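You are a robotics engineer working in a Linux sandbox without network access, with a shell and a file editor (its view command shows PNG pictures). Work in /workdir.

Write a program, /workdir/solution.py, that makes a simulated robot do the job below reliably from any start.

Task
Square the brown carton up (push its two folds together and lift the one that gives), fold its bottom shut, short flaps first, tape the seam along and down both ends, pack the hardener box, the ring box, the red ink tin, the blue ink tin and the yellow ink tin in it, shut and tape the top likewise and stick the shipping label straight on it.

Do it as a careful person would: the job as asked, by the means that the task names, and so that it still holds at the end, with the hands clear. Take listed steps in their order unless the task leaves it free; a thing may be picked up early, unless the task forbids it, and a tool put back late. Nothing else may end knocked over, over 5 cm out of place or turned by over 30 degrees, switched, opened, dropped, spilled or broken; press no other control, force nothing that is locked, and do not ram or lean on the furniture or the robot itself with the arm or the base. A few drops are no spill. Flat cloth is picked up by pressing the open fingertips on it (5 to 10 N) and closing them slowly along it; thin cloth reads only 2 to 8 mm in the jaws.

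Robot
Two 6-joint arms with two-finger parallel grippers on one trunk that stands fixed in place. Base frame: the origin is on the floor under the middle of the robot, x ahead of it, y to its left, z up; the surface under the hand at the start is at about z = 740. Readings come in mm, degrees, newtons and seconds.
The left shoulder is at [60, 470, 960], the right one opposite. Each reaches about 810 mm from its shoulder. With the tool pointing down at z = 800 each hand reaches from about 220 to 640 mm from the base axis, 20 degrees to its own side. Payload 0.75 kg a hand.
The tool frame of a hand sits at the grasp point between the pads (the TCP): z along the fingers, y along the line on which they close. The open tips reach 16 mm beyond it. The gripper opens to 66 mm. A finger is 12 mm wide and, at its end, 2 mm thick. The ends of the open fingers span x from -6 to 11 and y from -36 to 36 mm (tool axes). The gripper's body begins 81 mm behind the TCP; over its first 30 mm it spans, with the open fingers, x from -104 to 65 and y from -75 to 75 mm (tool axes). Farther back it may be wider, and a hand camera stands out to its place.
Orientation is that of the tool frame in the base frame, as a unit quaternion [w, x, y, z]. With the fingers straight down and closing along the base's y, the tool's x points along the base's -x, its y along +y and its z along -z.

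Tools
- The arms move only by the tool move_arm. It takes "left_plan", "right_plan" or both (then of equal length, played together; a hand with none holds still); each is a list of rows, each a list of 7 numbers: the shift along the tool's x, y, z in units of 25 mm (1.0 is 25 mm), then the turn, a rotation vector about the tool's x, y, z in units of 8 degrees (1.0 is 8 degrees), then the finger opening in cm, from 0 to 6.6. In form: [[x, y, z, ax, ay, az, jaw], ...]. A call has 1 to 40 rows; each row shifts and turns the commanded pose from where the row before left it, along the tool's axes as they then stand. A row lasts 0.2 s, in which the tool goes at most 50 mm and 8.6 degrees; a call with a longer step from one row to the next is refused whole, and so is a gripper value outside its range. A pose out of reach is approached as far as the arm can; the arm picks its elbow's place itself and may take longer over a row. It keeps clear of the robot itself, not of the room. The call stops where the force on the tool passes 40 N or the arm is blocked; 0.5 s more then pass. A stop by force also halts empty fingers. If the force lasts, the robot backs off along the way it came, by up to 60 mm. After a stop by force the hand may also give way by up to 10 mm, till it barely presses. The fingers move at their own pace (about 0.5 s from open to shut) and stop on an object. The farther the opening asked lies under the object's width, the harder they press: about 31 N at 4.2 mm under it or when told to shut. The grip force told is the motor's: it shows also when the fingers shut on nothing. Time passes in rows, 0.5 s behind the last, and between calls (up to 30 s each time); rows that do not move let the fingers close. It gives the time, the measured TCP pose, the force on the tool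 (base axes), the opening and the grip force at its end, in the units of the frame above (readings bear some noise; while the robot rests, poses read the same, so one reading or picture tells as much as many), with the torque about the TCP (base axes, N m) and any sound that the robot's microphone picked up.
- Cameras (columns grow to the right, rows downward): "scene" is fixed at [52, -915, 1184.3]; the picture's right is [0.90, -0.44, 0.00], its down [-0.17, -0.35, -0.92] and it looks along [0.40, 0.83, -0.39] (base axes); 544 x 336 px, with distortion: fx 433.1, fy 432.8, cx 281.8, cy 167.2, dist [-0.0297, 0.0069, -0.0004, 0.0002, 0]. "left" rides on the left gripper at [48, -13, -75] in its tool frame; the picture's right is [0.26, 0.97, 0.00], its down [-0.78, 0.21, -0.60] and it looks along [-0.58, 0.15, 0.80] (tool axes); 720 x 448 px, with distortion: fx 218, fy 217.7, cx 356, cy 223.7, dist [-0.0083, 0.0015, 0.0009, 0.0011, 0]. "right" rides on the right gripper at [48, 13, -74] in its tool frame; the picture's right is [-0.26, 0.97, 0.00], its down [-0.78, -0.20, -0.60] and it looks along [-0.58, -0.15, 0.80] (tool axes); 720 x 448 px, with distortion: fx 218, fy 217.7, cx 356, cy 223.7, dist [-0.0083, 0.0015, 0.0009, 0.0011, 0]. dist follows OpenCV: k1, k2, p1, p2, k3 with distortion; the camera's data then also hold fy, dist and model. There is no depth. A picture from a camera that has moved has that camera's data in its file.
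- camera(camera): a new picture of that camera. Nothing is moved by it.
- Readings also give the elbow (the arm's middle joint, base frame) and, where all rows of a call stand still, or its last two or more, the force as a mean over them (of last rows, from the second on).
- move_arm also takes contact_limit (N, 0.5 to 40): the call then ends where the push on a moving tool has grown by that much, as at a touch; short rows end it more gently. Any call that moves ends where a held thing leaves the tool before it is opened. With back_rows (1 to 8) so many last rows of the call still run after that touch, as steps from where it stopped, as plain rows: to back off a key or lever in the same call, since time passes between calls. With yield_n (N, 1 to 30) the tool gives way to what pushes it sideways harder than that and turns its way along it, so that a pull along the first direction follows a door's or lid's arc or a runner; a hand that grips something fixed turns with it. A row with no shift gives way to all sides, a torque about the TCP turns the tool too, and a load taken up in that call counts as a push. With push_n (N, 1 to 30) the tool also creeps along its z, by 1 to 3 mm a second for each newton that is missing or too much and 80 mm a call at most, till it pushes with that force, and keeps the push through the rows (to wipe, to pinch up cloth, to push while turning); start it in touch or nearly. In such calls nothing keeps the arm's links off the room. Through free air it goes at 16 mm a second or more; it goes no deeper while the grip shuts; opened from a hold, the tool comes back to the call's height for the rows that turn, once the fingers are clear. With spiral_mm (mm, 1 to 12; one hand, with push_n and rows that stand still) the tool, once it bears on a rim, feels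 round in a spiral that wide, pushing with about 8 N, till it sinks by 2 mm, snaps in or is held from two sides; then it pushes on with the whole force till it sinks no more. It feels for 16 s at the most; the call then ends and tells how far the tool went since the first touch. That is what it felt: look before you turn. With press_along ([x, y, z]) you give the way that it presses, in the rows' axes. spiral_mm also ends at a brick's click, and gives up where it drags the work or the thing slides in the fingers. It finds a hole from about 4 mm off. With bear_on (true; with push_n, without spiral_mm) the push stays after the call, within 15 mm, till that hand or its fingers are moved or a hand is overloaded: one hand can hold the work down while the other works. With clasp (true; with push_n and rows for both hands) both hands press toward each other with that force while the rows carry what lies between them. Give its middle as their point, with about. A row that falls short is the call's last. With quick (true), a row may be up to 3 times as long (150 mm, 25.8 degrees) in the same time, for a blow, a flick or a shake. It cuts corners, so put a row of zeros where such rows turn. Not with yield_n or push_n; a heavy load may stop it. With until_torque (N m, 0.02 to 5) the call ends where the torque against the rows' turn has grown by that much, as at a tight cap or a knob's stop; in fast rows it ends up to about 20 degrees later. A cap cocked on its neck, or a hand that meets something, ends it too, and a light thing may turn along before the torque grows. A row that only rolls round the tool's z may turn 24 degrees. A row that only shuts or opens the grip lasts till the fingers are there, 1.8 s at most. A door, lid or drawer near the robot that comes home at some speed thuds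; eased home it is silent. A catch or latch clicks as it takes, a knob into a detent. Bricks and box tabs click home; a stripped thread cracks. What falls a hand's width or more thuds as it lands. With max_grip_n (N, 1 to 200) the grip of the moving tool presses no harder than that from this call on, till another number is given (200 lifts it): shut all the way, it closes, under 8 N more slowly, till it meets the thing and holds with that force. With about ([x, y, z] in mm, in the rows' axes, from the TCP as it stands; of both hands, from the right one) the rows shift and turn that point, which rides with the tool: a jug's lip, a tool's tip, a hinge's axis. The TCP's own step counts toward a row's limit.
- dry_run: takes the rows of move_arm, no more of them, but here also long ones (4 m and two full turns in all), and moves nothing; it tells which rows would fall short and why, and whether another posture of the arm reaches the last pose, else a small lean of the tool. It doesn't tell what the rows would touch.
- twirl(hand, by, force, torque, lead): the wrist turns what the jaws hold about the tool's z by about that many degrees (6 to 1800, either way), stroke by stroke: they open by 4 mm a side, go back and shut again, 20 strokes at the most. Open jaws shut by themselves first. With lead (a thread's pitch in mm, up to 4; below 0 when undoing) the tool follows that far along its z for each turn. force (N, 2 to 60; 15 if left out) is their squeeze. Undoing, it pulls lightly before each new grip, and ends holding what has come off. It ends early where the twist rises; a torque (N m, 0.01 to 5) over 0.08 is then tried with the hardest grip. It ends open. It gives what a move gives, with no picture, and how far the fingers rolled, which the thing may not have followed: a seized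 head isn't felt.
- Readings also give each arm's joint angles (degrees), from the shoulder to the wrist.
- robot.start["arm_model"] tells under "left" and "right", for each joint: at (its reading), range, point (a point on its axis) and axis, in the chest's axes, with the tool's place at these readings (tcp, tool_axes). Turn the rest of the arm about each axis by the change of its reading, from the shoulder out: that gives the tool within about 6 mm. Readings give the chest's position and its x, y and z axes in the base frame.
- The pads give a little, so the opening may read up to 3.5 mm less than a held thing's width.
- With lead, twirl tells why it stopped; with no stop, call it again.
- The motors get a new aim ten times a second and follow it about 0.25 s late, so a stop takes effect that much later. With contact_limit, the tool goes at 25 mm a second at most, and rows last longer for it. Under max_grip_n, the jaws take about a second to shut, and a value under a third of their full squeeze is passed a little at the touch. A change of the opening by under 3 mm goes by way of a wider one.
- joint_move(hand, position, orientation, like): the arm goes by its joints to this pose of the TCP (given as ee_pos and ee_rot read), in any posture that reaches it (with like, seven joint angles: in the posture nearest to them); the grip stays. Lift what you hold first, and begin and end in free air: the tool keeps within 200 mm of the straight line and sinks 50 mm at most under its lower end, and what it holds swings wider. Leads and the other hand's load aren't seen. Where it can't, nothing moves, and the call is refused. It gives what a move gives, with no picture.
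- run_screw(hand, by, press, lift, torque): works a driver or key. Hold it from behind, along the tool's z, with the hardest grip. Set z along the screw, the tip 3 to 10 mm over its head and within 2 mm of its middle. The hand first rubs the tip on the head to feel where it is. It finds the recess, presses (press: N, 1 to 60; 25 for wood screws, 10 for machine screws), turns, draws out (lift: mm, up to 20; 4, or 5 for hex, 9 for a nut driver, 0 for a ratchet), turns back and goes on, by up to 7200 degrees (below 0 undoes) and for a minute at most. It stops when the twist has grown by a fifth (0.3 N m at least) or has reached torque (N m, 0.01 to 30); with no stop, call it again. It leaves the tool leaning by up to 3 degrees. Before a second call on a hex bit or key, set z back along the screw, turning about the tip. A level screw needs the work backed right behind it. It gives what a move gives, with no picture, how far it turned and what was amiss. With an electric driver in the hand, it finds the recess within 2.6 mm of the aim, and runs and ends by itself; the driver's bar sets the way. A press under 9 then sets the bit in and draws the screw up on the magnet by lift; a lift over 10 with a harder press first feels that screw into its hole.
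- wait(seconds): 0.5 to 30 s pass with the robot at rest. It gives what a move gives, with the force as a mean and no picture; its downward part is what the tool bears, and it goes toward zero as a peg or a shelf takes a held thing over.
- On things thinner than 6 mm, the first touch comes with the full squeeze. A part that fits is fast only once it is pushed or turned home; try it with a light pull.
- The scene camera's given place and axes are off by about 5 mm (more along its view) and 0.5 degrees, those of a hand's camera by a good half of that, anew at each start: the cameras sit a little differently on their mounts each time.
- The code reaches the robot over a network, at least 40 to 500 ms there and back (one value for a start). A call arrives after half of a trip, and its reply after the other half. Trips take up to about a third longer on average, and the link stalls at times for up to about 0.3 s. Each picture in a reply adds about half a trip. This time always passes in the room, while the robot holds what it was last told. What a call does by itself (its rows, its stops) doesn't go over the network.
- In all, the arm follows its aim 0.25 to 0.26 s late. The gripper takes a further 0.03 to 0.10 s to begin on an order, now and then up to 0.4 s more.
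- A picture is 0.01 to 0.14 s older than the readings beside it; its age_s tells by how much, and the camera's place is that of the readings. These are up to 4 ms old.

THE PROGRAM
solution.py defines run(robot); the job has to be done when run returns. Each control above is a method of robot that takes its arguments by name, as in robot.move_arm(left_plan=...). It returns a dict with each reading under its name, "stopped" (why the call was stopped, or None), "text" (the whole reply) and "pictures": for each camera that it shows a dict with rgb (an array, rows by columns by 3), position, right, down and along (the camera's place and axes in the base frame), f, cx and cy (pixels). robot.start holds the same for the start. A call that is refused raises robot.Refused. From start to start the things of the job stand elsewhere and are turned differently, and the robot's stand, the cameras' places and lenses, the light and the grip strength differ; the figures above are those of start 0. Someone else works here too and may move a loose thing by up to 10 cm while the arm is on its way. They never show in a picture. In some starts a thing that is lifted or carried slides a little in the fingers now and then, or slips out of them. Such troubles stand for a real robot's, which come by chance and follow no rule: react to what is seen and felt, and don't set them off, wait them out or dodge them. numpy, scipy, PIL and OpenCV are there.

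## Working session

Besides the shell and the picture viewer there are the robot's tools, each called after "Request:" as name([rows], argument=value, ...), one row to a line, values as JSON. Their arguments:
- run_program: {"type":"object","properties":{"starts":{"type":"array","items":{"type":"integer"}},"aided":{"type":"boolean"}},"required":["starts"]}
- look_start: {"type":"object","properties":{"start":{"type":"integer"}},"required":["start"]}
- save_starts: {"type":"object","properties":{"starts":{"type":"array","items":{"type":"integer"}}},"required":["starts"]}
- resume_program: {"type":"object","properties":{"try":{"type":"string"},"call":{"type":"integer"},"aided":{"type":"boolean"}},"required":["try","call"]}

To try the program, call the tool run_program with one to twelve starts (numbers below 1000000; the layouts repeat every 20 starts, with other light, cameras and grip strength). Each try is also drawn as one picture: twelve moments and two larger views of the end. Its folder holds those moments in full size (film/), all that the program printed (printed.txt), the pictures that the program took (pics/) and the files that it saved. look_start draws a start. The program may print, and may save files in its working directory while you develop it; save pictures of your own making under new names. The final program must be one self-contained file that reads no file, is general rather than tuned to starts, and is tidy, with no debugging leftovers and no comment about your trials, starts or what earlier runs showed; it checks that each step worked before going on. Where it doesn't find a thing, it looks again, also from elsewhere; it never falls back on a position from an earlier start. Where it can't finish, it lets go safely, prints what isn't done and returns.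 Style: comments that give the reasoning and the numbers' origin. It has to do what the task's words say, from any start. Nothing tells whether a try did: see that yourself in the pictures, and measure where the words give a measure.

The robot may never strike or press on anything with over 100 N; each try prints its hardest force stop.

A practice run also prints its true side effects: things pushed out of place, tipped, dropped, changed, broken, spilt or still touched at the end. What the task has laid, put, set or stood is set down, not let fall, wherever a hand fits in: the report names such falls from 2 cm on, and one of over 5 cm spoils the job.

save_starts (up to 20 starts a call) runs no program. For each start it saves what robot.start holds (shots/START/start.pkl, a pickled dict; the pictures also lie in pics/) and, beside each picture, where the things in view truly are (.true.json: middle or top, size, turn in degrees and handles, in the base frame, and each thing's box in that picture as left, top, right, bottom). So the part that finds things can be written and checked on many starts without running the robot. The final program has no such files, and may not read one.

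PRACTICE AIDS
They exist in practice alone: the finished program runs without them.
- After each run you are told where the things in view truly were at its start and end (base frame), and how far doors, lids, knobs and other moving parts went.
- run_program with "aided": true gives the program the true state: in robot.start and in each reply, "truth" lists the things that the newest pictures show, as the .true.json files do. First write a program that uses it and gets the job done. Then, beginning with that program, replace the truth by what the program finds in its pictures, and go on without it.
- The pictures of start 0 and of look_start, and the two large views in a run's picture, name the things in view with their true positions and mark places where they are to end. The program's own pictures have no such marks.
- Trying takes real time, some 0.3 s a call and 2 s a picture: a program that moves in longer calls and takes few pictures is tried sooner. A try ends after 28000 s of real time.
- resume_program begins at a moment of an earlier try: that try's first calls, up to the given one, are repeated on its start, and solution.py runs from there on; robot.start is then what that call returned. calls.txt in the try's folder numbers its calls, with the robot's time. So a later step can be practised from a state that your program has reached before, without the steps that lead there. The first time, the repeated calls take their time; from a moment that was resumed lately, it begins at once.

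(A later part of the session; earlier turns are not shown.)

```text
truly, at the start (base frame, mm): brown carton middle [430.0, -120.0, 742.0], turned -90.0 degrees; hardener box middle [532.0, 246.0, 756.0], turned 84.0 degrees; brown carton inside top [385.0, -120.0, 823.0], turned -90.0 degrees; ring box middle [452.0, 120.0, 752.0], turned -109.0 degrees; ink tin middle [364.0, 134.0, 760.0], turned 41.0 degrees; ink tin middle [356.0, 317.0, 760.0], turned -73.0 degrees; ink tin middle [320.0, 224.0, 760.0], turned -2.0 degrees; shipping label middle [570.0, 110.0, 815.0], turned -90.0 degrees; brown carton left bottom flap middle [343.0, -90.0, 748.0], turned to 0.0 degrees (shut 90.0, open 0.0); brown carton front bottom flap middle [339.0, -120.0, 742.0], turned to 0.0 degrees (shut 90.0, open 0.0); brown carton left wall middle [430.0, -90.0, 748.0], turned to 2.0 degrees (shut 90.0, open 0.0); brown carton back bottom flap middle [339.0, -280.0, 751.0], turned to 0.0 degrees (shut 90.0, open 0.0); label feeder middle [596.0, 110.0, 777.0], turned -90.0 degrees; brown carton left top flap middle [517.0, -90.0, 748.0], turned to 0.0 degrees (shut 90.0, open 0.0); brown carton front top flap middle [521.0, -120.0, 742.0], turned to 0.0 degrees (shut 90.0, open 0.0); brown carton back wall middle [430.0, -280.0, 751.0], turned to 178.0 degrees (shut 90.0, open 0.0)
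truly, at the end (base frame, mm): brown carton middle [327.0, -164.0, 792.0], turned 151.0 degrees; shipping label middle [385.0, -57.0, 845.0], turned -119.0 degrees; brown carton front top flap middle [347.0, -128.0, 843.0], turned to 90.5 degrees (shut 90.0, open 0.0); brown carton left top flap middle [430.0, -127.0, 837.0], turned to 92.5 degrees (shut 90.0, open 0.0); brown carton right top flap middle [305.0, -59.0, 835.0], turned to 96.1 degrees (shut 90.0, open 0.0); brown carton back top flap middle [388.0, -57.0, 843.0], turned to 90.4 degrees (shut 90.0, open 0.0); brown carton right wall middle [270.0, -38.0, 792.0], turned to 90.5 degrees (shut 90.0, open 0.0); brown carton left wall middle [465.0, -147.0, 792.0], turned to 90.5 degrees (shut 90.0, open 0.0); brown carton back wall middle [408.0, -22.0, 792.0], turned to 89.5 degrees (shut 90.0, open 0.0); label feeder middle [596.0, 110.0, 777.0], turned -90.0 degrees
truly, parts that move: brown carton left bottom flap turns from 90 (shut) to 0 (open) degrees: 0 at the start, 0 to 167 on the way, 89.7 at the end; brown carton front bottom flap turns from 90 (shut) to 0 (open) degrees: 0 at the start, -1.5 to 90.7 on the way, 90 at the end; brown carton left wall turns from 90 (shut) to 0 (open) degrees: 2 at the start, 2 to 135 on the way, 90.5 at the end; brown carton back bottom flap turns from 90 (shut) to 0 (open) degrees: 0 at the start, -1.5 to 90.8 on the way, 90 at the end; brown carton left top flap turns from 90 (shut) to 0 (open) degrees: 0 at the start, 0 to 146.2 on the way, 92.5 at the end; brown carton front top flap turns from 90 (shut) to 0 (open) degrees: 0 at the start, -53.6 to 90.6 on the way, 90.5 at the end; brown carton back wall turns from 90 (shut) to 0 (open) degrees: 178 at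 the start, 45 to 178 on the way, 89.5 at the end; brown carton back top flap turns from 90 (shut) to 0 (open) degrees: 0 at the start, -57.3 to 90.6 on the way, 90.4 at the end
Trouble: the tape gun slipped out of the hand.
done

start 95: the program ran to its end; ended at 419 s after 181 calls; force stops 0; side effects: none; picture: runs/098_start95/film.png
truly, at the start (base frame, mm): brown carton middle [416.0, -191.0, 742.0], turned -125.0 degrees; hardener box middle [533.0, 260.0, 756.0], turned 163.0 degrees; brown carton inside top [379.0, -166.0, 823.0], turned -125.0 degrees; ring box middle [372.0, 65.0, 752.0], turned -57.0 degrees; ink tin middle [281.0, 41.0, 760.0], turned 86.0 degrees; ink tin middle [303.0, 280.0, 760.0], turned 174.0 degrees; ink tin middle [326.0, 170.0, 760.0], turned -109.0 degrees; shipping label middle [514.0, 59.0, 815.0], turned -101.0 degrees; brown carton left wall middle [433.0, -167.0, 748.0], turned to 2.0 degrees (shut 90.0, open 0.0); brown carton left bottom flap middle [361.0, -117.0, 748.0], turned to 0.0 degrees (shut 90.0, open 0.0); brown carton front bottom flap middle [341.0, -139.0, 742.0], turned to 0.0 degrees (shut 90.0, open 0.0); brown carton left top flap middle [505.0, -216.0, 748.0], turned to 0.0 degrees (shut 90.0, open 0.0); brown carton front top flap middle [491.0, -243.0, 742.0], turned to 0.0 degrees (shut 90.0, open 0.0); brown carton back wall middle [325.0, -323.0, 751.0], turned to 178.0 degrees (shut 90.0, open 0.0); brown carton back bottom flap middle [250.0, -271.0, 751.0], turned to 0.0 degrees (shut 90.0, open 0.0); brown carton back top flap middle [400.0, -375.0, 751.0], turned to 0.0 degrees (shut 90.0, open 0.0)
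truly, at the end (base frame, mm): brown carton middle [315.0, -100.0, 742.0], turned -97.0 degrees; hardener box middle [533.0, 260.0, 756.0], turned 163.0 degrees; brown carton inside top [270.0, -94.0, 823.0], turned -97.0 degrees; ring box middle [473.0, 387.0, 752.0], turned -57.0 degrees; ink tin middle [401.0, 283.0, 760.0], turned 86.0 degrees; ink tin middle [303.0, 280.0, 760.0], turned 174.0 degrees; ink tin middle [355.0, 373.0, 760.0], turned -60.0 degrees; shipping label middle [514.0, 59.0, 815.0], turned -101.0 degrees; brown carton back top flap middle [405.0, -107.0, 911.0], turned to -8.3 degrees (shut 90.0, open 0.0); brown carton right top flap middle [388.0, -219.0, 824.0], turned to -0.0 degrees (shut 90.0, open 0.0); brown carton left wall middle [328.0, 13.0, 824.0], turned to 91.4 degrees (shut 90.0, open 0.0); brown carton left top flap middle [413.0, -6.0, 824.0], turned to 13.1 degrees (shut 90.0, open 0.0); brown carton back wall middle [315.0, -96.0, 905.0], turned to 88.6 degrees (shut 90.0, open 0.0); brown carton right wall middle [301.0, -209.0, 824.0], turned to 91.4 degrees (shut 90.0, open 0.0); brown carton left bottom flap middle [242.0, 24.0, 824.0], turned to 0.3 degrees (shut 90.0, open 0.0); brown carton back bottom flap middle [224.0, -85.0, 905.0], turned to 0.0 degrees (shut 90.0, open 0.0)
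truly, parts that move: brown carton left wall turns from 90 (shut) to 0 (open) degrees: 2 at the start, 2 to 135.1 on the way, 91.4 at the end; brown carton left bottom flap turns from 90 (shut) to 0 (open) degrees: 0 at the start, 0 to 0.3 on the way, 0.3 at the end; brown carton front bottom flap turns from 90 (shut) to 0 (open) degrees: 0 at the start, 0 to 0.4 on the way, 0.4 at the end; brown carton left top flap turns from 90 (shut) to 0 (open) degrees: 0 at the start, 0 to 13.1 on the way, 13.1 at the end; brown carton front top flap turns from 90 (shut) to 0 (open) degrees: 0 at the start, 0 to 0.2 on the way, 0.2 at the end; brown carton back wall turns from 90 (shut) to 0 (open) degrees: 178 at the start, 45 to 178 on the way, 88.6 at the end; brown carton back bottom flap turns from 90 (shut) to 0 (open) degrees: 0 at the start, 0 to 0 on the way, 0 at the end; brown carton back top flap turns from 90 (shut) to 0 (open) degrees: 0 at the start, -20.6 to 0 on the way, -8.3 at the end
Trouble: the carton does not stand as it should.
Trouble: the carton does not stand as it should.
Trouble: the carton does not stand as it should.
Trouble: the carton does not stand as it should.
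Trouble: the carton does not stand as it should.
Trouble: the carton does not stand as it should.
NOT DONE square

start 96: the program ran to its end; ended at 1373 s after 777 calls; force stops 0; side effects: none; picture: runs/098_start96/film.png
truly, at the start (base frame, mm): brown carton middle [330.0, -170.0, 742.0], turned -90.0 degrees; hardener box middle [370.0, 192.0, 756.0], turned 105.0 degrees; brown carton inside top [285.0, -170.0, 823.0], turned -90.0 degrees; ring box middle [361.0, -20.0, 752.0], turned 10.0 degrees; ink tin middle [222.0, 5.0, 760.0], turned -2.0 degrees; ink tin middle [228.0, 90.0, 760.0], turned -2.0 degrees; ink tin middle [259.0, 260.0, 760.0], turned -158.0 degrees; shipping label middle [470.0, 60.0, 815.0], turned -90.0 degrees; brown carton left wall middle [330.0, -140.0, 748.0], turned to 2.0 degrees (shut 90.0, open 0.0); brown carton left bottom flap middle [243.0, -140.0, 748.0], turned to 0.0 degrees (shut 90.0, open 0.0); brown carton left top flap middle [417.0, -140.0, 748.0], turned to 0.0 degrees (shut 90.0, open 0.0); brown carton front bottom flap middle [239.0, -170.0, 742.0], turned to 0.0 degrees (shut 90.0, open 0.0); brown carton front top flap middle [421.0, -170.0, 742.0], turned to 0.0 degrees (shut 90.0, open 0.0); brown carton back wall middle [330.0, -330.0, 751.0], turned to 178.0 degrees (shut 90.0, open 0.0); brown carton back bottom flap middle [239.0, -330.0, 751.0], turned to 0.0 degrees (shut 90.0, open 0.0); brown carton back top flap middle [421.0, -330.0, 751.0], turned to 0.0 degrees (shut 90.0, open 0.0)
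truly, at the end (base frame, mm): brown carton middle [332.0, -181.0, 792.0], turned 151.0 degrees; shipping label middle [393.0, -72.0, 845.0], turned -120.0 degrees; brown carton front top flap middle [352.0, -145.0, 843.0], turned to 90.2 degrees (shut 90.0, open 0.0); brown carton left top flap middle [435.0, -144.0, 839.0], turned to 90.0 degrees (shut 90.0, open 0.0); brown carton back top flap middle [393.0, -74.0, 843.0], turned to 90.2 degrees (shut 90.0, open 0.0); brown carton right top flap middle [310.0, -75.0, 836.0], turned to 93.8 degrees (shut 90.0, open 0.0); brown carton left wall middle [470.0, -164.0, 792.0], turned to 90.6 degrees (shut 90.0, open 0.0); brown carton right wall middle [275.0, -55.0, 792.0], turned to 90.6 degrees (shut 90.0, open 0.0); brown carton back wall middle [413.0, -39.0, 792.0], turned to 89.4 degrees (shut 90.0, open 0.0); label feeder middle [496.0, 60.0, 777.0], turned -90.0 degrees
truly, parts that move: brown carton left wall turns from 90 (shut) to 0 (open) degrees: 2 at the start, 2 to 115 on the way, 90.6 at the end; brown carton left bottom flap turns from 90 (shut) to 0 (open) degrees: 0 at the start, 0 to 166.6 on the way, 89.8 at the end; brown carton left top flap turns from 90 (shut) to 0 (open) degrees: 0 at the start, 0 to 146.3 on the way, 90 at the end; brown carton front bottom flap turns from 90 (shut) to 0 (open) degrees: 0 at the start, -1.5 to 90.6 on the way, 90 at the end; brown carton front top flap turns from 90 (shut) to 0 (open) degrees: 0 at the start, -56.3 to 90.5 on the way, 90.2 at the end; brown carton back wall turns from 90 (shut) to 0 (open) degrees: 178 at the start, 45 to 178 on the way, 89.4 at the end; brown carton back bottom flap turns from 90 (shut) to 0 (open) degrees: 0 at the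 start, -1.5 to 90.7 on the way, 90 at the end; brown carton back top flap turns from 90 (shut) to 0 (open) degrees: 0 at the start, -52.6 to 90.5 on the way, 90.2 at the end
Trouble: an arm was stopped on its way (stopped in row 8 (left hand): the held thing left the tool; the commanded pose is now the measured one).
done

start 97: the program ran to its end; ended at 1049 s after 623 calls; force stops 0; side effects: none; picture: runs/098_start97/film.png
truly, at the start (base frame, mm): brown carton middle [424.0, -214.0, 742.0], turned -100.0 degrees; hardener box middle [329.0, 229.0, 756.0], turned -44.0 degrees; brown carton inside top [380.0, -205.0, 823.0], turned -100.0 degrees; ring box middle [438.0, -19.0, 752.0], turned 91.0 degrees; ink tin middle [344.0, -17.0, 760.0], turned -18.0 degrees; ink tin middle [465.0, 111.0, 760.0], turned -159.0 degrees; ink tin middle [382.0, 102.0, 760.0], turned -82.0 degrees; shipping label middle [549.0, 61.0, 815.0], turned -91.0 degrees; brown carton left bottom flap middle [344.0, -168.0, 748.0], turned to 0.0 degrees (shut 90.0, open 0.0); brown carton front bottom flap middle [334.0, -197.0, 742.0], turned to 0.0 degrees (shut 90.0, open 0.0); brown carton left wall middle [430.0, -184.0, 748.0], turned to 2.0 degrees (shut 90.0, open 0.0); brown carton back bottom flap middle [305.0, -354.0, 751.0], turned to 0.0 degrees (shut 90.0, open 0.0); brown carton back wall middle [395.0, -371.0, 751.0], turned to 178.0 degrees (shut 90.0, open 0.0); brown carton left top flap middle [516.0, -200.0, 748.0], turned to 0.0 degrees (shut 90.0, open 0.0); brown carton right bottom flap middle [304.0, -384.0, 745.0], turned to -0.0 degrees (shut 90.0, open 0.0); brown carton front top flap middle [514.0, -230.0, 742.0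], turned to 0.0 degrees (shut 90.0, open 0.0)
truly, at the end (base frame, mm): brown carton middle [335.0, -162.0, 792.0], turned 152.0 degrees; shipping label middle [390.0, -54.0, 845.0], turned -118.0 degrees; brown carton front top flap middle [354.0, -126.0, 843.0], turned to 90.3 degrees (shut 90.0, open 0.0); brown carton left top flap middle [438.0, -123.0, 839.0], turned to 90.0 degrees (shut 90.0, open 0.0); brown carton back top flap middle [395.0, -55.0, 843.0], turned to 90.3 degrees (shut 90.0, open 0.0); brown carton right top flap middle [311.0, -58.0, 837.0], turned to 93.5 degrees (shut 90.0, open 0.0); brown carton left wall middle [473.0, -143.0, 792.0], turned to 91.0 degrees (shut 90.0, open 0.0); brown carton right wall middle [276.0, -38.0, 792.0], turned to 91.0 degrees (shut 90.0, open 0.0); brown carton back wall middle [414.0, -19.0, 792.0], turned to 89.0 degrees (shut 90.0, open 0.0); label feeder middle [575.0, 60.0, 777.0], turned -91.0 degrees
truly, parts that move: brown carton left bottom flap turns from 90 (shut) to 0 (open) degrees: 0 at the start, 0 to 166.8 on the way, 89.8 at the end; brown carton front bottom flap turns from 90 (shut) to 0 (open) degrees: 0 at the start, -1.2 to 90.5 on the way, 90 at the end; brown carton left wall turns from 90 (shut) to 0 (open) degrees: 2 at the start, 2 to 135 on the way, 91 at the end; brown carton back bottom flap turns from 90 (shut) to 0 (open) degrees: 0 at the start, -1.2 to 90.5 on the way, 90 at the end; brown carton back wall turns from 90 (shut) to 0 (open) degrees: 178 at the start, 45 to 178 on the way, 89 at the end; brown carton left top flap turns from 90 (shut) to 0 (open) degrees: 0 at the start, 0 to 146.1 on the way, 90 at the end; brown carton right bottom flap turns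 from 90 (shut) to 0 (open) degrees: -0 at the start, -0 to 164.8 on the way, 89.8 at the end; brown carton front top flap turns from 90 (shut) to 0 (open) degrees: 0 at the start, -55.3 to 90.5 on the way, 90.3 at the end
done

start 98: the program ran to its end; ended at 1132 s after 659 calls; force stops 0; side effects: none; picture: runs/098_start98/film.png
truly, at the start (base frame, mm): brown carton middle [304.0, -153.0, 742.0], turned -92.0 degrees; hardener box middle [335.0, 230.0, 756.0], turned 79.0 degrees; brown carton inside top [260.0, -151.0, 823.0], turned -92.0 degrees; ring box middle [304.0, 92.0, 752.0], turned -8.0 degrees; ink tin middle [260.0, 15.0, 760.0], turned 6.0 degrees; ink tin middle [219.0, 92.0, 760.0], turned 3.0 degrees; ink tin middle [246.0, 203.0, 760.0], turned -6.0 degrees; shipping label middle [490.0, 101.0, 815.0], turned -114.0 degrees; label feeder middle [513.0, 90.0, 777.0], turned -114.0 degrees; brown carton left wall middle [305.0, -123.0, 748.0], turned to 2.0 degrees (shut 90.0, open 0.0); brown carton left bottom flap middle [218.0, -120.0, 748.0], turned to 0.0 degrees (shut 90.0, open 0.0); brown carton front bottom flap middle [213.0, -149.0, 742.0], turned to 0.0 degrees (shut 90.0, open 0.0); brown carton left top flap middle [393.0, -127.0, 748.0], turned to 0.0 degrees (shut 90.0, open 0.0); brown carton front top flap middle [395.0, -157.0, 742.0], turned to 0.0 degrees (shut 90.0, open 0.0); brown carton back wall middle [298.0, -313.0, 751.0], turned to 178.0 degrees (shut 90.0, open 0.0); brown carton back bottom flap middle [206.0, -309.0, 751.0], turned to 0.0 degrees (shut 90.0, open 0.0)
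truly, at the end (base frame, mm): brown carton middle [332.0, -167.0, 792.0], turned 153.0 degrees; shipping label middle [389.0, -56.0, 845.0], turned -118.0 degrees; brown carton front top flap middle [351.0, -131.0, 843.0], turned to 90.4 degrees (shut 90.0, open 0.0); brown carton left top flap middle [434.0, -127.0, 838.0], turned to 91.0 degrees (shut 90.0, open 0.0); brown carton back top flap middle [390.0, -58.0, 843.0], turned to 90.3 degrees (shut 90.0, open 0.0); brown carton right top flap middle [307.0, -62.0, 836.0], turned to 94.1 degrees (shut 90.0, open 0.0); brown carton left wall middle [470.0, -146.0, 792.0], turned to 90.4 degrees (shut 90.0, open 0.0); brown carton right wall middle [271.0, -43.0, 792.0], turned to 90.4 degrees (shut 90.0, open 0.0); brown carton back wall middle [409.0, -22.0, 792.0], turned to 89.6 degrees (shut 90.0, open 0.0); brown carton front bottom flap middle [351.0, -131.0, 742.0], turned to 90.0 degrees (shut 90.0, open 0.0); label feeder middle [513.0, 90.0, 777.0], turned -114.0 degrees; carton leaflet middle [704.0, -247.0, 873.0], turned -90.0 degrees
truly, parts that move: brown carton left wall turns from 90 (shut) to 0 (open) degrees: 2 at the start, 2 to 135 on the way, 90.4 at the end; brown carton left bottom flap turns from 90 (shut) to 0 (open) degrees: 0 at the start, 0 to 166.1 on the way, 89.8 at the end; brown carton front bottom flap turns from 90 (shut) to 0 (open) degrees: 0 at the start, -1.5 to 90.6 on the way, 90 at the end; brown carton left top flap turns from 90 (shut) to 0 (open) degrees: 0 at the start, 0 to 146.3 on the way, 91 at the end; brown carton front top flap turns from 90 (shut) to 0 (open) degrees: 0 at the start, -53.8 to 90.5 on the way, 90.4 at the end; brown carton back wall turns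 from 90 (shut) to 0 (open) degrees: 178 at the start, 45 to 178 on the way, 89.6 at the end; brown carton back bottom flap turns from 90 (shut) to 0 (open) degrees: 0 at the start, -1.5 to 90.7 on the way, 90 at the end; brown carton back top flap turns from 90 (shut) to 0 (open) degrees: 0 at the start, -52.7 to 90.5 on the way, 90.3 at the end
Trouble: an arm was stopped on its way (stopped in row 31 (right hand): the held thing left the tool; the commanded pose is now the measured one).
done

start 99: the program ran to its end; ended at 1097 s after 602 calls; force stops 0; side effects: none; picture: runs/098_start99/film.png
truly, at the start (base frame, mm): brown carton middle [383.0, -134.0, 742.0], turned -87.0 degrees; hardener box middle [385.0, 304.0, 756.0], turned 80.0 degrees; brown carton inside top [339.0, -136.0, 823.0], turned -87.0 degrees; ring box middle [368.0, 128.0, 752.0], turned -78.0 degrees; ink tin middle [255.0, 55.0, 760.0], turned 9.0 degrees; ink tin middle [287.0, 146.0, 760.0], turned -3.0 degrees; ink tin middle [297.0, 237.0, 760.0], turned 158.0 degrees; shipping label middle [541.0, 66.0, 815.0], turned -118.0 degrees; brown carton left wall middle [382.0, -103.0, 748.0], turned to 2.0 degrees (shut 90.0, open 0.0); brown carton left bottom flap middle [294.0, -108.0, 748.0], turned to 0.0 degrees (shut 90.0, open 0.0); brown carton front bottom flap middle [292.0, -138.0, 742.0], turned to 0.0 degrees (shut 90.0, open 0.0); brown carton left top flap middle [469.0, -99.0, 748.0], turned to 0.0 degrees (shut 90.0, open 0.0); brown carton front top flap middle [474.0, -129.0, 742.0], turned to 0.0 degrees (shut 90.0, open 0.0); brown carton back wall middle [392.0, -293.0, 751.0], turned to 178.0 degrees (shut 90.0, open 0.0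); brown carton back bottom flap middle [300.0, -298.0, 751.0], turned to 0.0 degrees (shut 90.0, open 0.0); label feeder middle [564.0, 54.0, 777.0], turned -118.0 degrees
truly, at the end (base frame, mm): brown carton middle [326.0, -162.0, 792.0], turned 152.0 degrees; shipping label middle [383.0, -52.0, 845.0], turned -118.0 degrees; brown carton front top flap middle [345.0, -127.0, 843.0], turned to 90.4 degrees (shut 90.0, open 0.0); brown carton left top flap middle [427.0, -124.0, 837.0], turned to 92.5 degrees (shut 90.0, open 0.0); brown carton back top flap middle [384.0, -54.0, 843.0], turned to 90.4 degrees (shut 90.0, open 0.0); brown carton right top flap middle [302.0, -56.0, 835.0], turned to 96.2 degrees (shut 90.0, open 0.0); brown carton left wall middle [463.0, -143.0, 792.0], turned to 89.8 degrees (shut 90.0, open 0.0); brown carton right wall middle [267.0, -37.0, 792.0], turned to 89.8 degrees (shut 90.0, open 0.0); brown carton back wall middle [404.0, -18.0, 792.0], turned to 90.2 degrees (shut 90.0, open 0.0); brown carton front bottom flap middle [345.0, -127.0, 742.0], turned to 90.0 degrees (shut 90.0, open 0.0); red tape gun middle [423.0, -470.0, 769.0], turned 20.0 degrees; label feeder middle [564.0, 54.0, 777.0], turned -118.0 degrees
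truly, parts that move: brown carton left wall turns from 90 (shut) to 0 (open) degrees: 2 at the start, 2 to 135 on the way, 89.8 at the end; brown carton left bottom flap turns from 90 (shut) to 0 (open) degrees: 0 at the start, 0 to 165.8 on the way, 89.8 at the end; brown carton front bottom flap turns from 90 (shut) to 0 (open) degrees: 0 at the start, -1.5 to 90.8 on the way, 90 at the end; brown carton left top flap turns from 90 (shut) to 0 (open) degrees: 0 at the start, 0 to 146.3 on the way, 92.5 at the end; brown carton front top flap turns from 90 (shut) to 0 (open) degrees: 0 at the start, -54 to 90.6 on the way, 90.4 at the end; brown carton back wall turns from 90 (shut) to 0 (open) degrees: 178 at the start, 45 to 178 on the way, 90.2 at the end; brown carton back bottom flap turns from 90 (shut) to 0 (open) degrees: 0 at the start, -1.5 to 90.8 on the way, 90 at the end; brown carton back top flap turns from 90 (shut) to 0 (open) degrees: 0 at the start, -54.2 to 90.7 on the way, 90.4 at the end
done

start 100: the program ran to its end; ended at 1112 s after 656 calls; force stops 0; side effects: none; picture: runs/098_start100/film.png
truly, at the start (base frame, mm): brown carton middle [351.0, -196.0, 742.0], turned -81.0 degrees; hardener box middle [546.0, 180.0, 756.0], turned 146.0 degrees; brown carton inside top [307.0, -203.0, 823.0], turned -81.0 degrees; ring box middle [474.0, -13.0, 752.0], turned -91.0 degrees; ink tin middle [317.0, -1.0, 760.0], turned 49.0 degrees; ink tin middle [433.0, 123.0, 760.0], turned 107.0 degrees; ink tin middle [365.0, 266.0, 760.0], turned -114.0 degrees; shipping label middle [560.0, 13.0, 815.0], turned -89.0 degrees; brown carton left wall middle [347.0, -166.0, 748.0], turned to 2.0 degrees (shut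 90.0, open 0.0); brown carton left top flap middle [433.0, -153.0, 748.0], turned to 0.0 degrees (shut 90.0, open 0.0); brown carton front top flap middle [442.0, -182.0, 742.0], turned to 0.0 degrees (shut 90.0, open 0.0); brown carton left bottom flap middle [260.0, -180.0, 748.0], turned to 0.0 degrees (shut 90.0, open 0.0); brown carton front bottom flap middle [261.0, -210.0, 742.0], turned to 0.0 degrees (shut 90.0, open 0.0); brown carton back wall middle [376.0, -354.0, 751.0], turned to 178.0 degrees (shut 90.0, open 0.0); brown carton back top flap middle [466.0, -340.0, 751.0], turned to 0.0 degrees (shut 90.0, open 0.0); brown carton back bottom flap middle [286.0, -368.0, 751.0], turned to 0.0 degrees (shut 90.0, open 0.0)
truly, at the end (base frame, mm): brown carton middle [331.0, -178.0, 792.0], turned 151.0 degrees; shipping label middle [388.0, -70.0, 845.0], turned -119.0 degrees; brown carton front top flap middle [350.0, -142.0, 843.0], turned to 90.3 degrees (shut 90.0, open 0.0); brown carton left top flap middle [435.0, -141.0, 837.0], turned to 93.0 degrees (shut 90.0, open 0.0); brown carton right top flap middle [309.0, -73.0, 837.0], turned to 93.1 degrees (shut 90.0, open 0.0); brown carton back top flap middle [394.0, -72.0, 843.0], turned to 90.4 degrees (shut 90.0, open 0.0); brown carton left wall middle [470.0, -162.0, 792.0], turned to 91.2 degrees (shut 90.0, open 0.0); brown carton right wall middle [274.0, -53.0, 792.0], turned to 91.2 degrees (shut 90.0, open 0.0); brown carton back wall middle [414.0, -37.0, 792.0], turned to 88.8 degrees (shut 90.0, open 0.0); brown carton front bottom flap middle [350.0, -142.0, 742.0], turned to 90.0 degrees (shut 90.0, open 0.0); label feeder middle [586.0, 14.0, 777.0], turned -89.0 degrees
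truly, parts that move: brown carton left wall turns from 90 (shut) to 0 (open) degrees: 2 at the start, 2 to 113.9 on the way, 91.2 at the end; brown carton left top flap turns from 90 (shut) to 0 (open) degrees: 0 at the start, 0 to 157.2 on the way, 93 at the end; brown carton front top flap turns from 90 (shut) to 0 (open) degrees: 0 at the start, -54.8 to 90.4 on the way, 90.3 at the end; brown carton left bottom flap turns from 90 (shut) to 0 (open) degrees: 0 at the start, 0 to 165.7 on the way, 89.8 at the end; brown carton front bottom flap turns from 90 (shut) to 0 (open) degrees: 0 at the start, -1.5 to 90.6 on the way, 90 at the end; brown carton back wall turns from 90 (shut) to 0 (open) degrees: 178 at the start, 45 to 178 on the way, 88.8 at the end; brown carton back top flap turns from 90 (shut) to 0 (open) degrees: 0 at the start, -55.6 to 90.4 on the way, 90.4 at the end; brown carton back bottom flap turns from 90 (shut) to 0 (open) degrees: 0 at the start, -1.5 to 90.6 on the way, 90 at the end
done

start 101: the program ran to its end; ended at 1066 s after 639 calls; force stops 0; side effects: none; picture: runs/098_start101/film.png
truly, at the start (base frame, mm): brown carton middle [470.0, -99.0, 742.0], turned -68.0 degrees; hardener box middle [440.0, 151.0, 756.0], turned 86.0 degrees; brown carton inside top [429.0, -115.0, 823.0], turned -68.0 degrees; ring box middle [560.0, 288.0, 752.0], turned -149.0 degrees; ink tin middle [316.0, 87.0, 760.0], turned 7.0 degrees; ink tin middle [337.0, 169.0, 760.0], turned -21.0 degrees; ink tin middle [353.0, 308.0, 760.0], turned 129.0 degrees; shipping label middle [599.0, 119.0, 815.0], turned -73.0 degrees; brown carton left bottom flap middle [378.0, -103.0, 748.0], turned to 0.0 degrees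 (shut 90.0, open 0.0); brown carton front bottom flap middle [385.0, -132.0, 742.0], turned to 0.0 degrees (shut 90.0, open 0.0); brown carton left wall middle [459.0, -71.0, 748.0], turned to 2.0 degrees (shut 90.0, open 0.0); brown carton back bottom flap middle [444.0, -281.0, 751.0], turned to 0.0 degrees (shut 90.0, open 0.0); label feeder middle [624.0, 127.0, 777.0], turned -73.0 degrees; brown carton left top flap middle [540.0, -38.0, 748.0], turned to 0.0 degrees (shut 90.0, open 0.0); brown carton right bottom flap middle [459.0, -308.0, 745.0], turned to -0.0 degrees (shut 90.0, open 0.0); brown carton back wall middle [529.0, -247.0, 751.0], turned to 178.0 degrees (shut 90.0, open 0.0)
truly, at the end (base frame, mm): brown carton middle [329.0, -162.0, 792.0], turned 151.0 degrees; shipping label middle [387.0, -53.0, 845.0], turned -119.0 degrees; brown carton front top flap middle [349.0, -127.0, 843.0], turned to 90.4 degrees (shut 90.0, open 0.0); brown carton left top flap middle [431.0, -126.0, 838.0], turned to 91.5 degrees (shut 90.0, open 0.0); brown carton right top flap middle [307.0, -56.0, 836.0], turned to 94.8 degrees (shut 90.0, open 0.0); brown carton back top flap middle [389.0, -55.0, 843.0], turned to 90.4 degrees (shut 90.0, open 0.0); brown carton left wall middle [466.0, -146.0, 792.0], turned to 90.0 degrees (shut 90.0, open 0.0); brown carton right wall middle [271.0, -36.0, 792.0], turned to 90.0 degrees (shut 90.0, open 0.0); brown carton back wall middle [409.0, -20.0, 792.0], turned to 90.0 degrees (shut 90.0, open 0.0); brown carton front bottom flap middle [349.0, -127.0, 742.0], turned to 90.0 degrees (shut 90.0, open 0.0); red tape gun middle [498.0, -447.0, 769.0], turned 13.0 degrees
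truly, parts that move: brown carton left bottom flap turns from 90 (shut) to 0 (open) degrees: 0 at the start, 0 to 161.4 on the way, 89.8 at the end; brown carton front bottom flap turns from 90 (shut) to 0 (open) degrees: 0 at the start, -1.5 to 90.6 on the way, 90 at the end; brown carton left wall turns from 90 (shut) to 0 (open) degrees: 2 at the start, 2 to 114.4 on the way, 90 at the end; brown carton back bottom flap turns from 90 (shut) to 0 (open) degrees: 0 at the start, -1.5 to 90.7 on the way, 90 at the end; brown carton left top flap turns from 90 (shut) to 0 (open) degrees: 0 at the start, 0 to 146.2 on the way, 91.5 at the end; brown carton right bottom flap turns from 90 (shut) to 0 (open) degrees: -0 at the start, -0 to 161.1 on the way, 89.8 at the end; brown carton back wall turns from 90 (shut) to 0 (open) degrees: 178 at the start, 45 to 178 on the way, 90 at the end; brown carton back top flap turns from 90 (shut) to 0 (open) degrees: 0 at the start, -56.3 to 90.6 on the way, 90.4 at the end
done

start 102: the program ran to its end; ended at 1154 s after 620 calls; force stops 0; side effects: none; picture: runs/098_start102/film.png
truly, at the start (base frame, mm): brown carton middle [348.0, -116.0, 742.0], turned -93.0 degrees; hardener box middle [376.0, 311.0, 756.0], turned 22.0 degrees; brown carton inside top [304.0, -114.0, 823.0], turned -93.0 degrees; ring box middle [407.0, 53.0, 752.0], turned -162.0 degrees; ink tin middle [279.0, 57.0, 760.0], turned -16.0 degrees; ink tin middle [354.0, 161.0, 760.0], turned 30.0 degrees; ink tin middle [432.0, 135.0, 760.0], turned 3.0 degrees; shipping label middle [522.0, 93.0, 815.0], turned -105.0 degrees; brown carton left wall middle [350.0, -86.0, 748.0], turned to 2.0 degrees (shut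 90.0, open 0.0); brown carton left bottom flap middle [262.0, -82.0, 748.0], turned to 0.0 degrees (shut 90.0, open 0.0); brown carton front bottom flap middle [257.0, -112.0, 742.0], turned to 0.0 degrees (shut 90.0, open 0.0); brown carton left top flap middle [437.0, -90.0, 748.0], turned to 0.0 degrees (shut 90.0, open 0.0); brown carton front top flap middle [440.0, -120.0, 742.0], turned to 0.0 degrees (shut 90.0, open 0.0); brown carton back wall middle [341.0, -276.0, 751.0], turned to 178.0 degrees (shut 90.0, open 0.0); brown carton back bottom flap middle [250.0, -272.0, 751.0], turned to 0.0 degrees (shut 90.0, open 0.0); brown carton back top flap middle [432.0, -280.0, 751.0], turned to 0.0 degrees (shut 90.0, open 0.0)
truly, at the end (base frame, mm): brown carton middle [331.0, -163.0, 792.0], turned 152.0 degrees; shipping label middle [388.0, -52.0, 845.0], turned -118.0 degrees; brown carton front top flap middle [350.0, -127.0, 843.0], turned to 90.4 degrees (shut 90.0, open 0.0); brown carton left top flap middle [433.0, -124.0, 838.0], turned to 92.0 degrees (shut 90.0, open 0.0); brown carton back top flap middle [390.0, -55.0, 843.0], turned to 90.4 degrees (shut 90.0, open 0.0); brown carton right top flap middle [307.0, -57.0, 835.0], turned to 95.7 degrees (shut 90.0, open 0.0); brown carton left wall middle [469.0, -144.0, 792.0], turned to 90.2 degrees (shut 90.0, open 0.0); brown carton right wall middle [271.0, -38.0, 792.0], turned to 90.2 degrees (shut 90.0, open 0.0); brown carton back wall middle [409.0, -19.0, 792.0], turned to 89.8 degrees (shut 90.0, open 0.0); label feeder middle [548.0, 87.0, 777.0], turned -105.0 degrees; red tape gun middle [441.0, -448.0, 769.0], turned 13.0 degrees
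truly, parts that move: brown carton left wall turns from 90 (shut) to 0 (open) degrees: 2 at the start, 2 to 135 on the way, 90.2 at the end; brown carton left bottom flap turns from 90 (shut) to 0 (open) degrees: 0 at the start, 0 to 166 on the way, 89.8 at the end; brown carton front bottom flap turns from 90 (shut) to 0 (open) degrees: 0 at the start, -0.3 to 90.6 on the way, 90 at the end; brown carton left top flap turns from 90 (shut) to 0 (open) degrees: 0 at the start, 0 to 146.2 on the way, 92 at the end; brown carton front top flap turns from 90 (shut) to 0 (open) degrees: 0 at the start, -54.6 to 90.6 on the way, 90.4 at the end; brown carton back wall turns from 90 (shut) to 0 (open) degrees: 178 at the start, 45 to 178 on the way, 89.8 at the end; brown carton back bottom flap turns from 90 (shut) to 0 (open) degrees: 0 at the start, -0.2 to 90.7 on the way, 90 at the end; brown carton back top flap turns from 90 (shut) to 0 (open) degrees: 0 at the start, -52.6 to 90.6 on the way, 90.4 at the end
done
```

```bash
cd /workdir && ls runs | tail -30 && wc -l src/*.py
```

```text
091_start63
092_start64
093_start64
094_start64
095_start64
096_start57
097_start78
097_start80
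097_start81
097_start82
097_start83
097_start84
097_start85
097_start86
097_start87
097_start91
097_start92
097_start93
098_start100
098_start101
098_start102
098_start88
098_start89
098_start90
098_start94
098_start95
098_start96
098_start97
098_start98
098_start99
   180 src/a_geom.py
   281 src/b_robot.py
   122 src/c_view.py
   225 src/d_room.py
   152 src/dev.py
    77 src/e_carton.py
   183 src/f_fit.py
   210 src/g_things.py
   267 src/h_survey.py
   238 src/i_items.py
   183 src/j_square.py
   129 src/k_turn.py
   121 src/l_flaps.py
   261 src/m_gun.py
   188 src/m_tape.py
   177 src/n_pack.py
   176 src/o_label.py
   106 src/p_job.py
  3276 total
```

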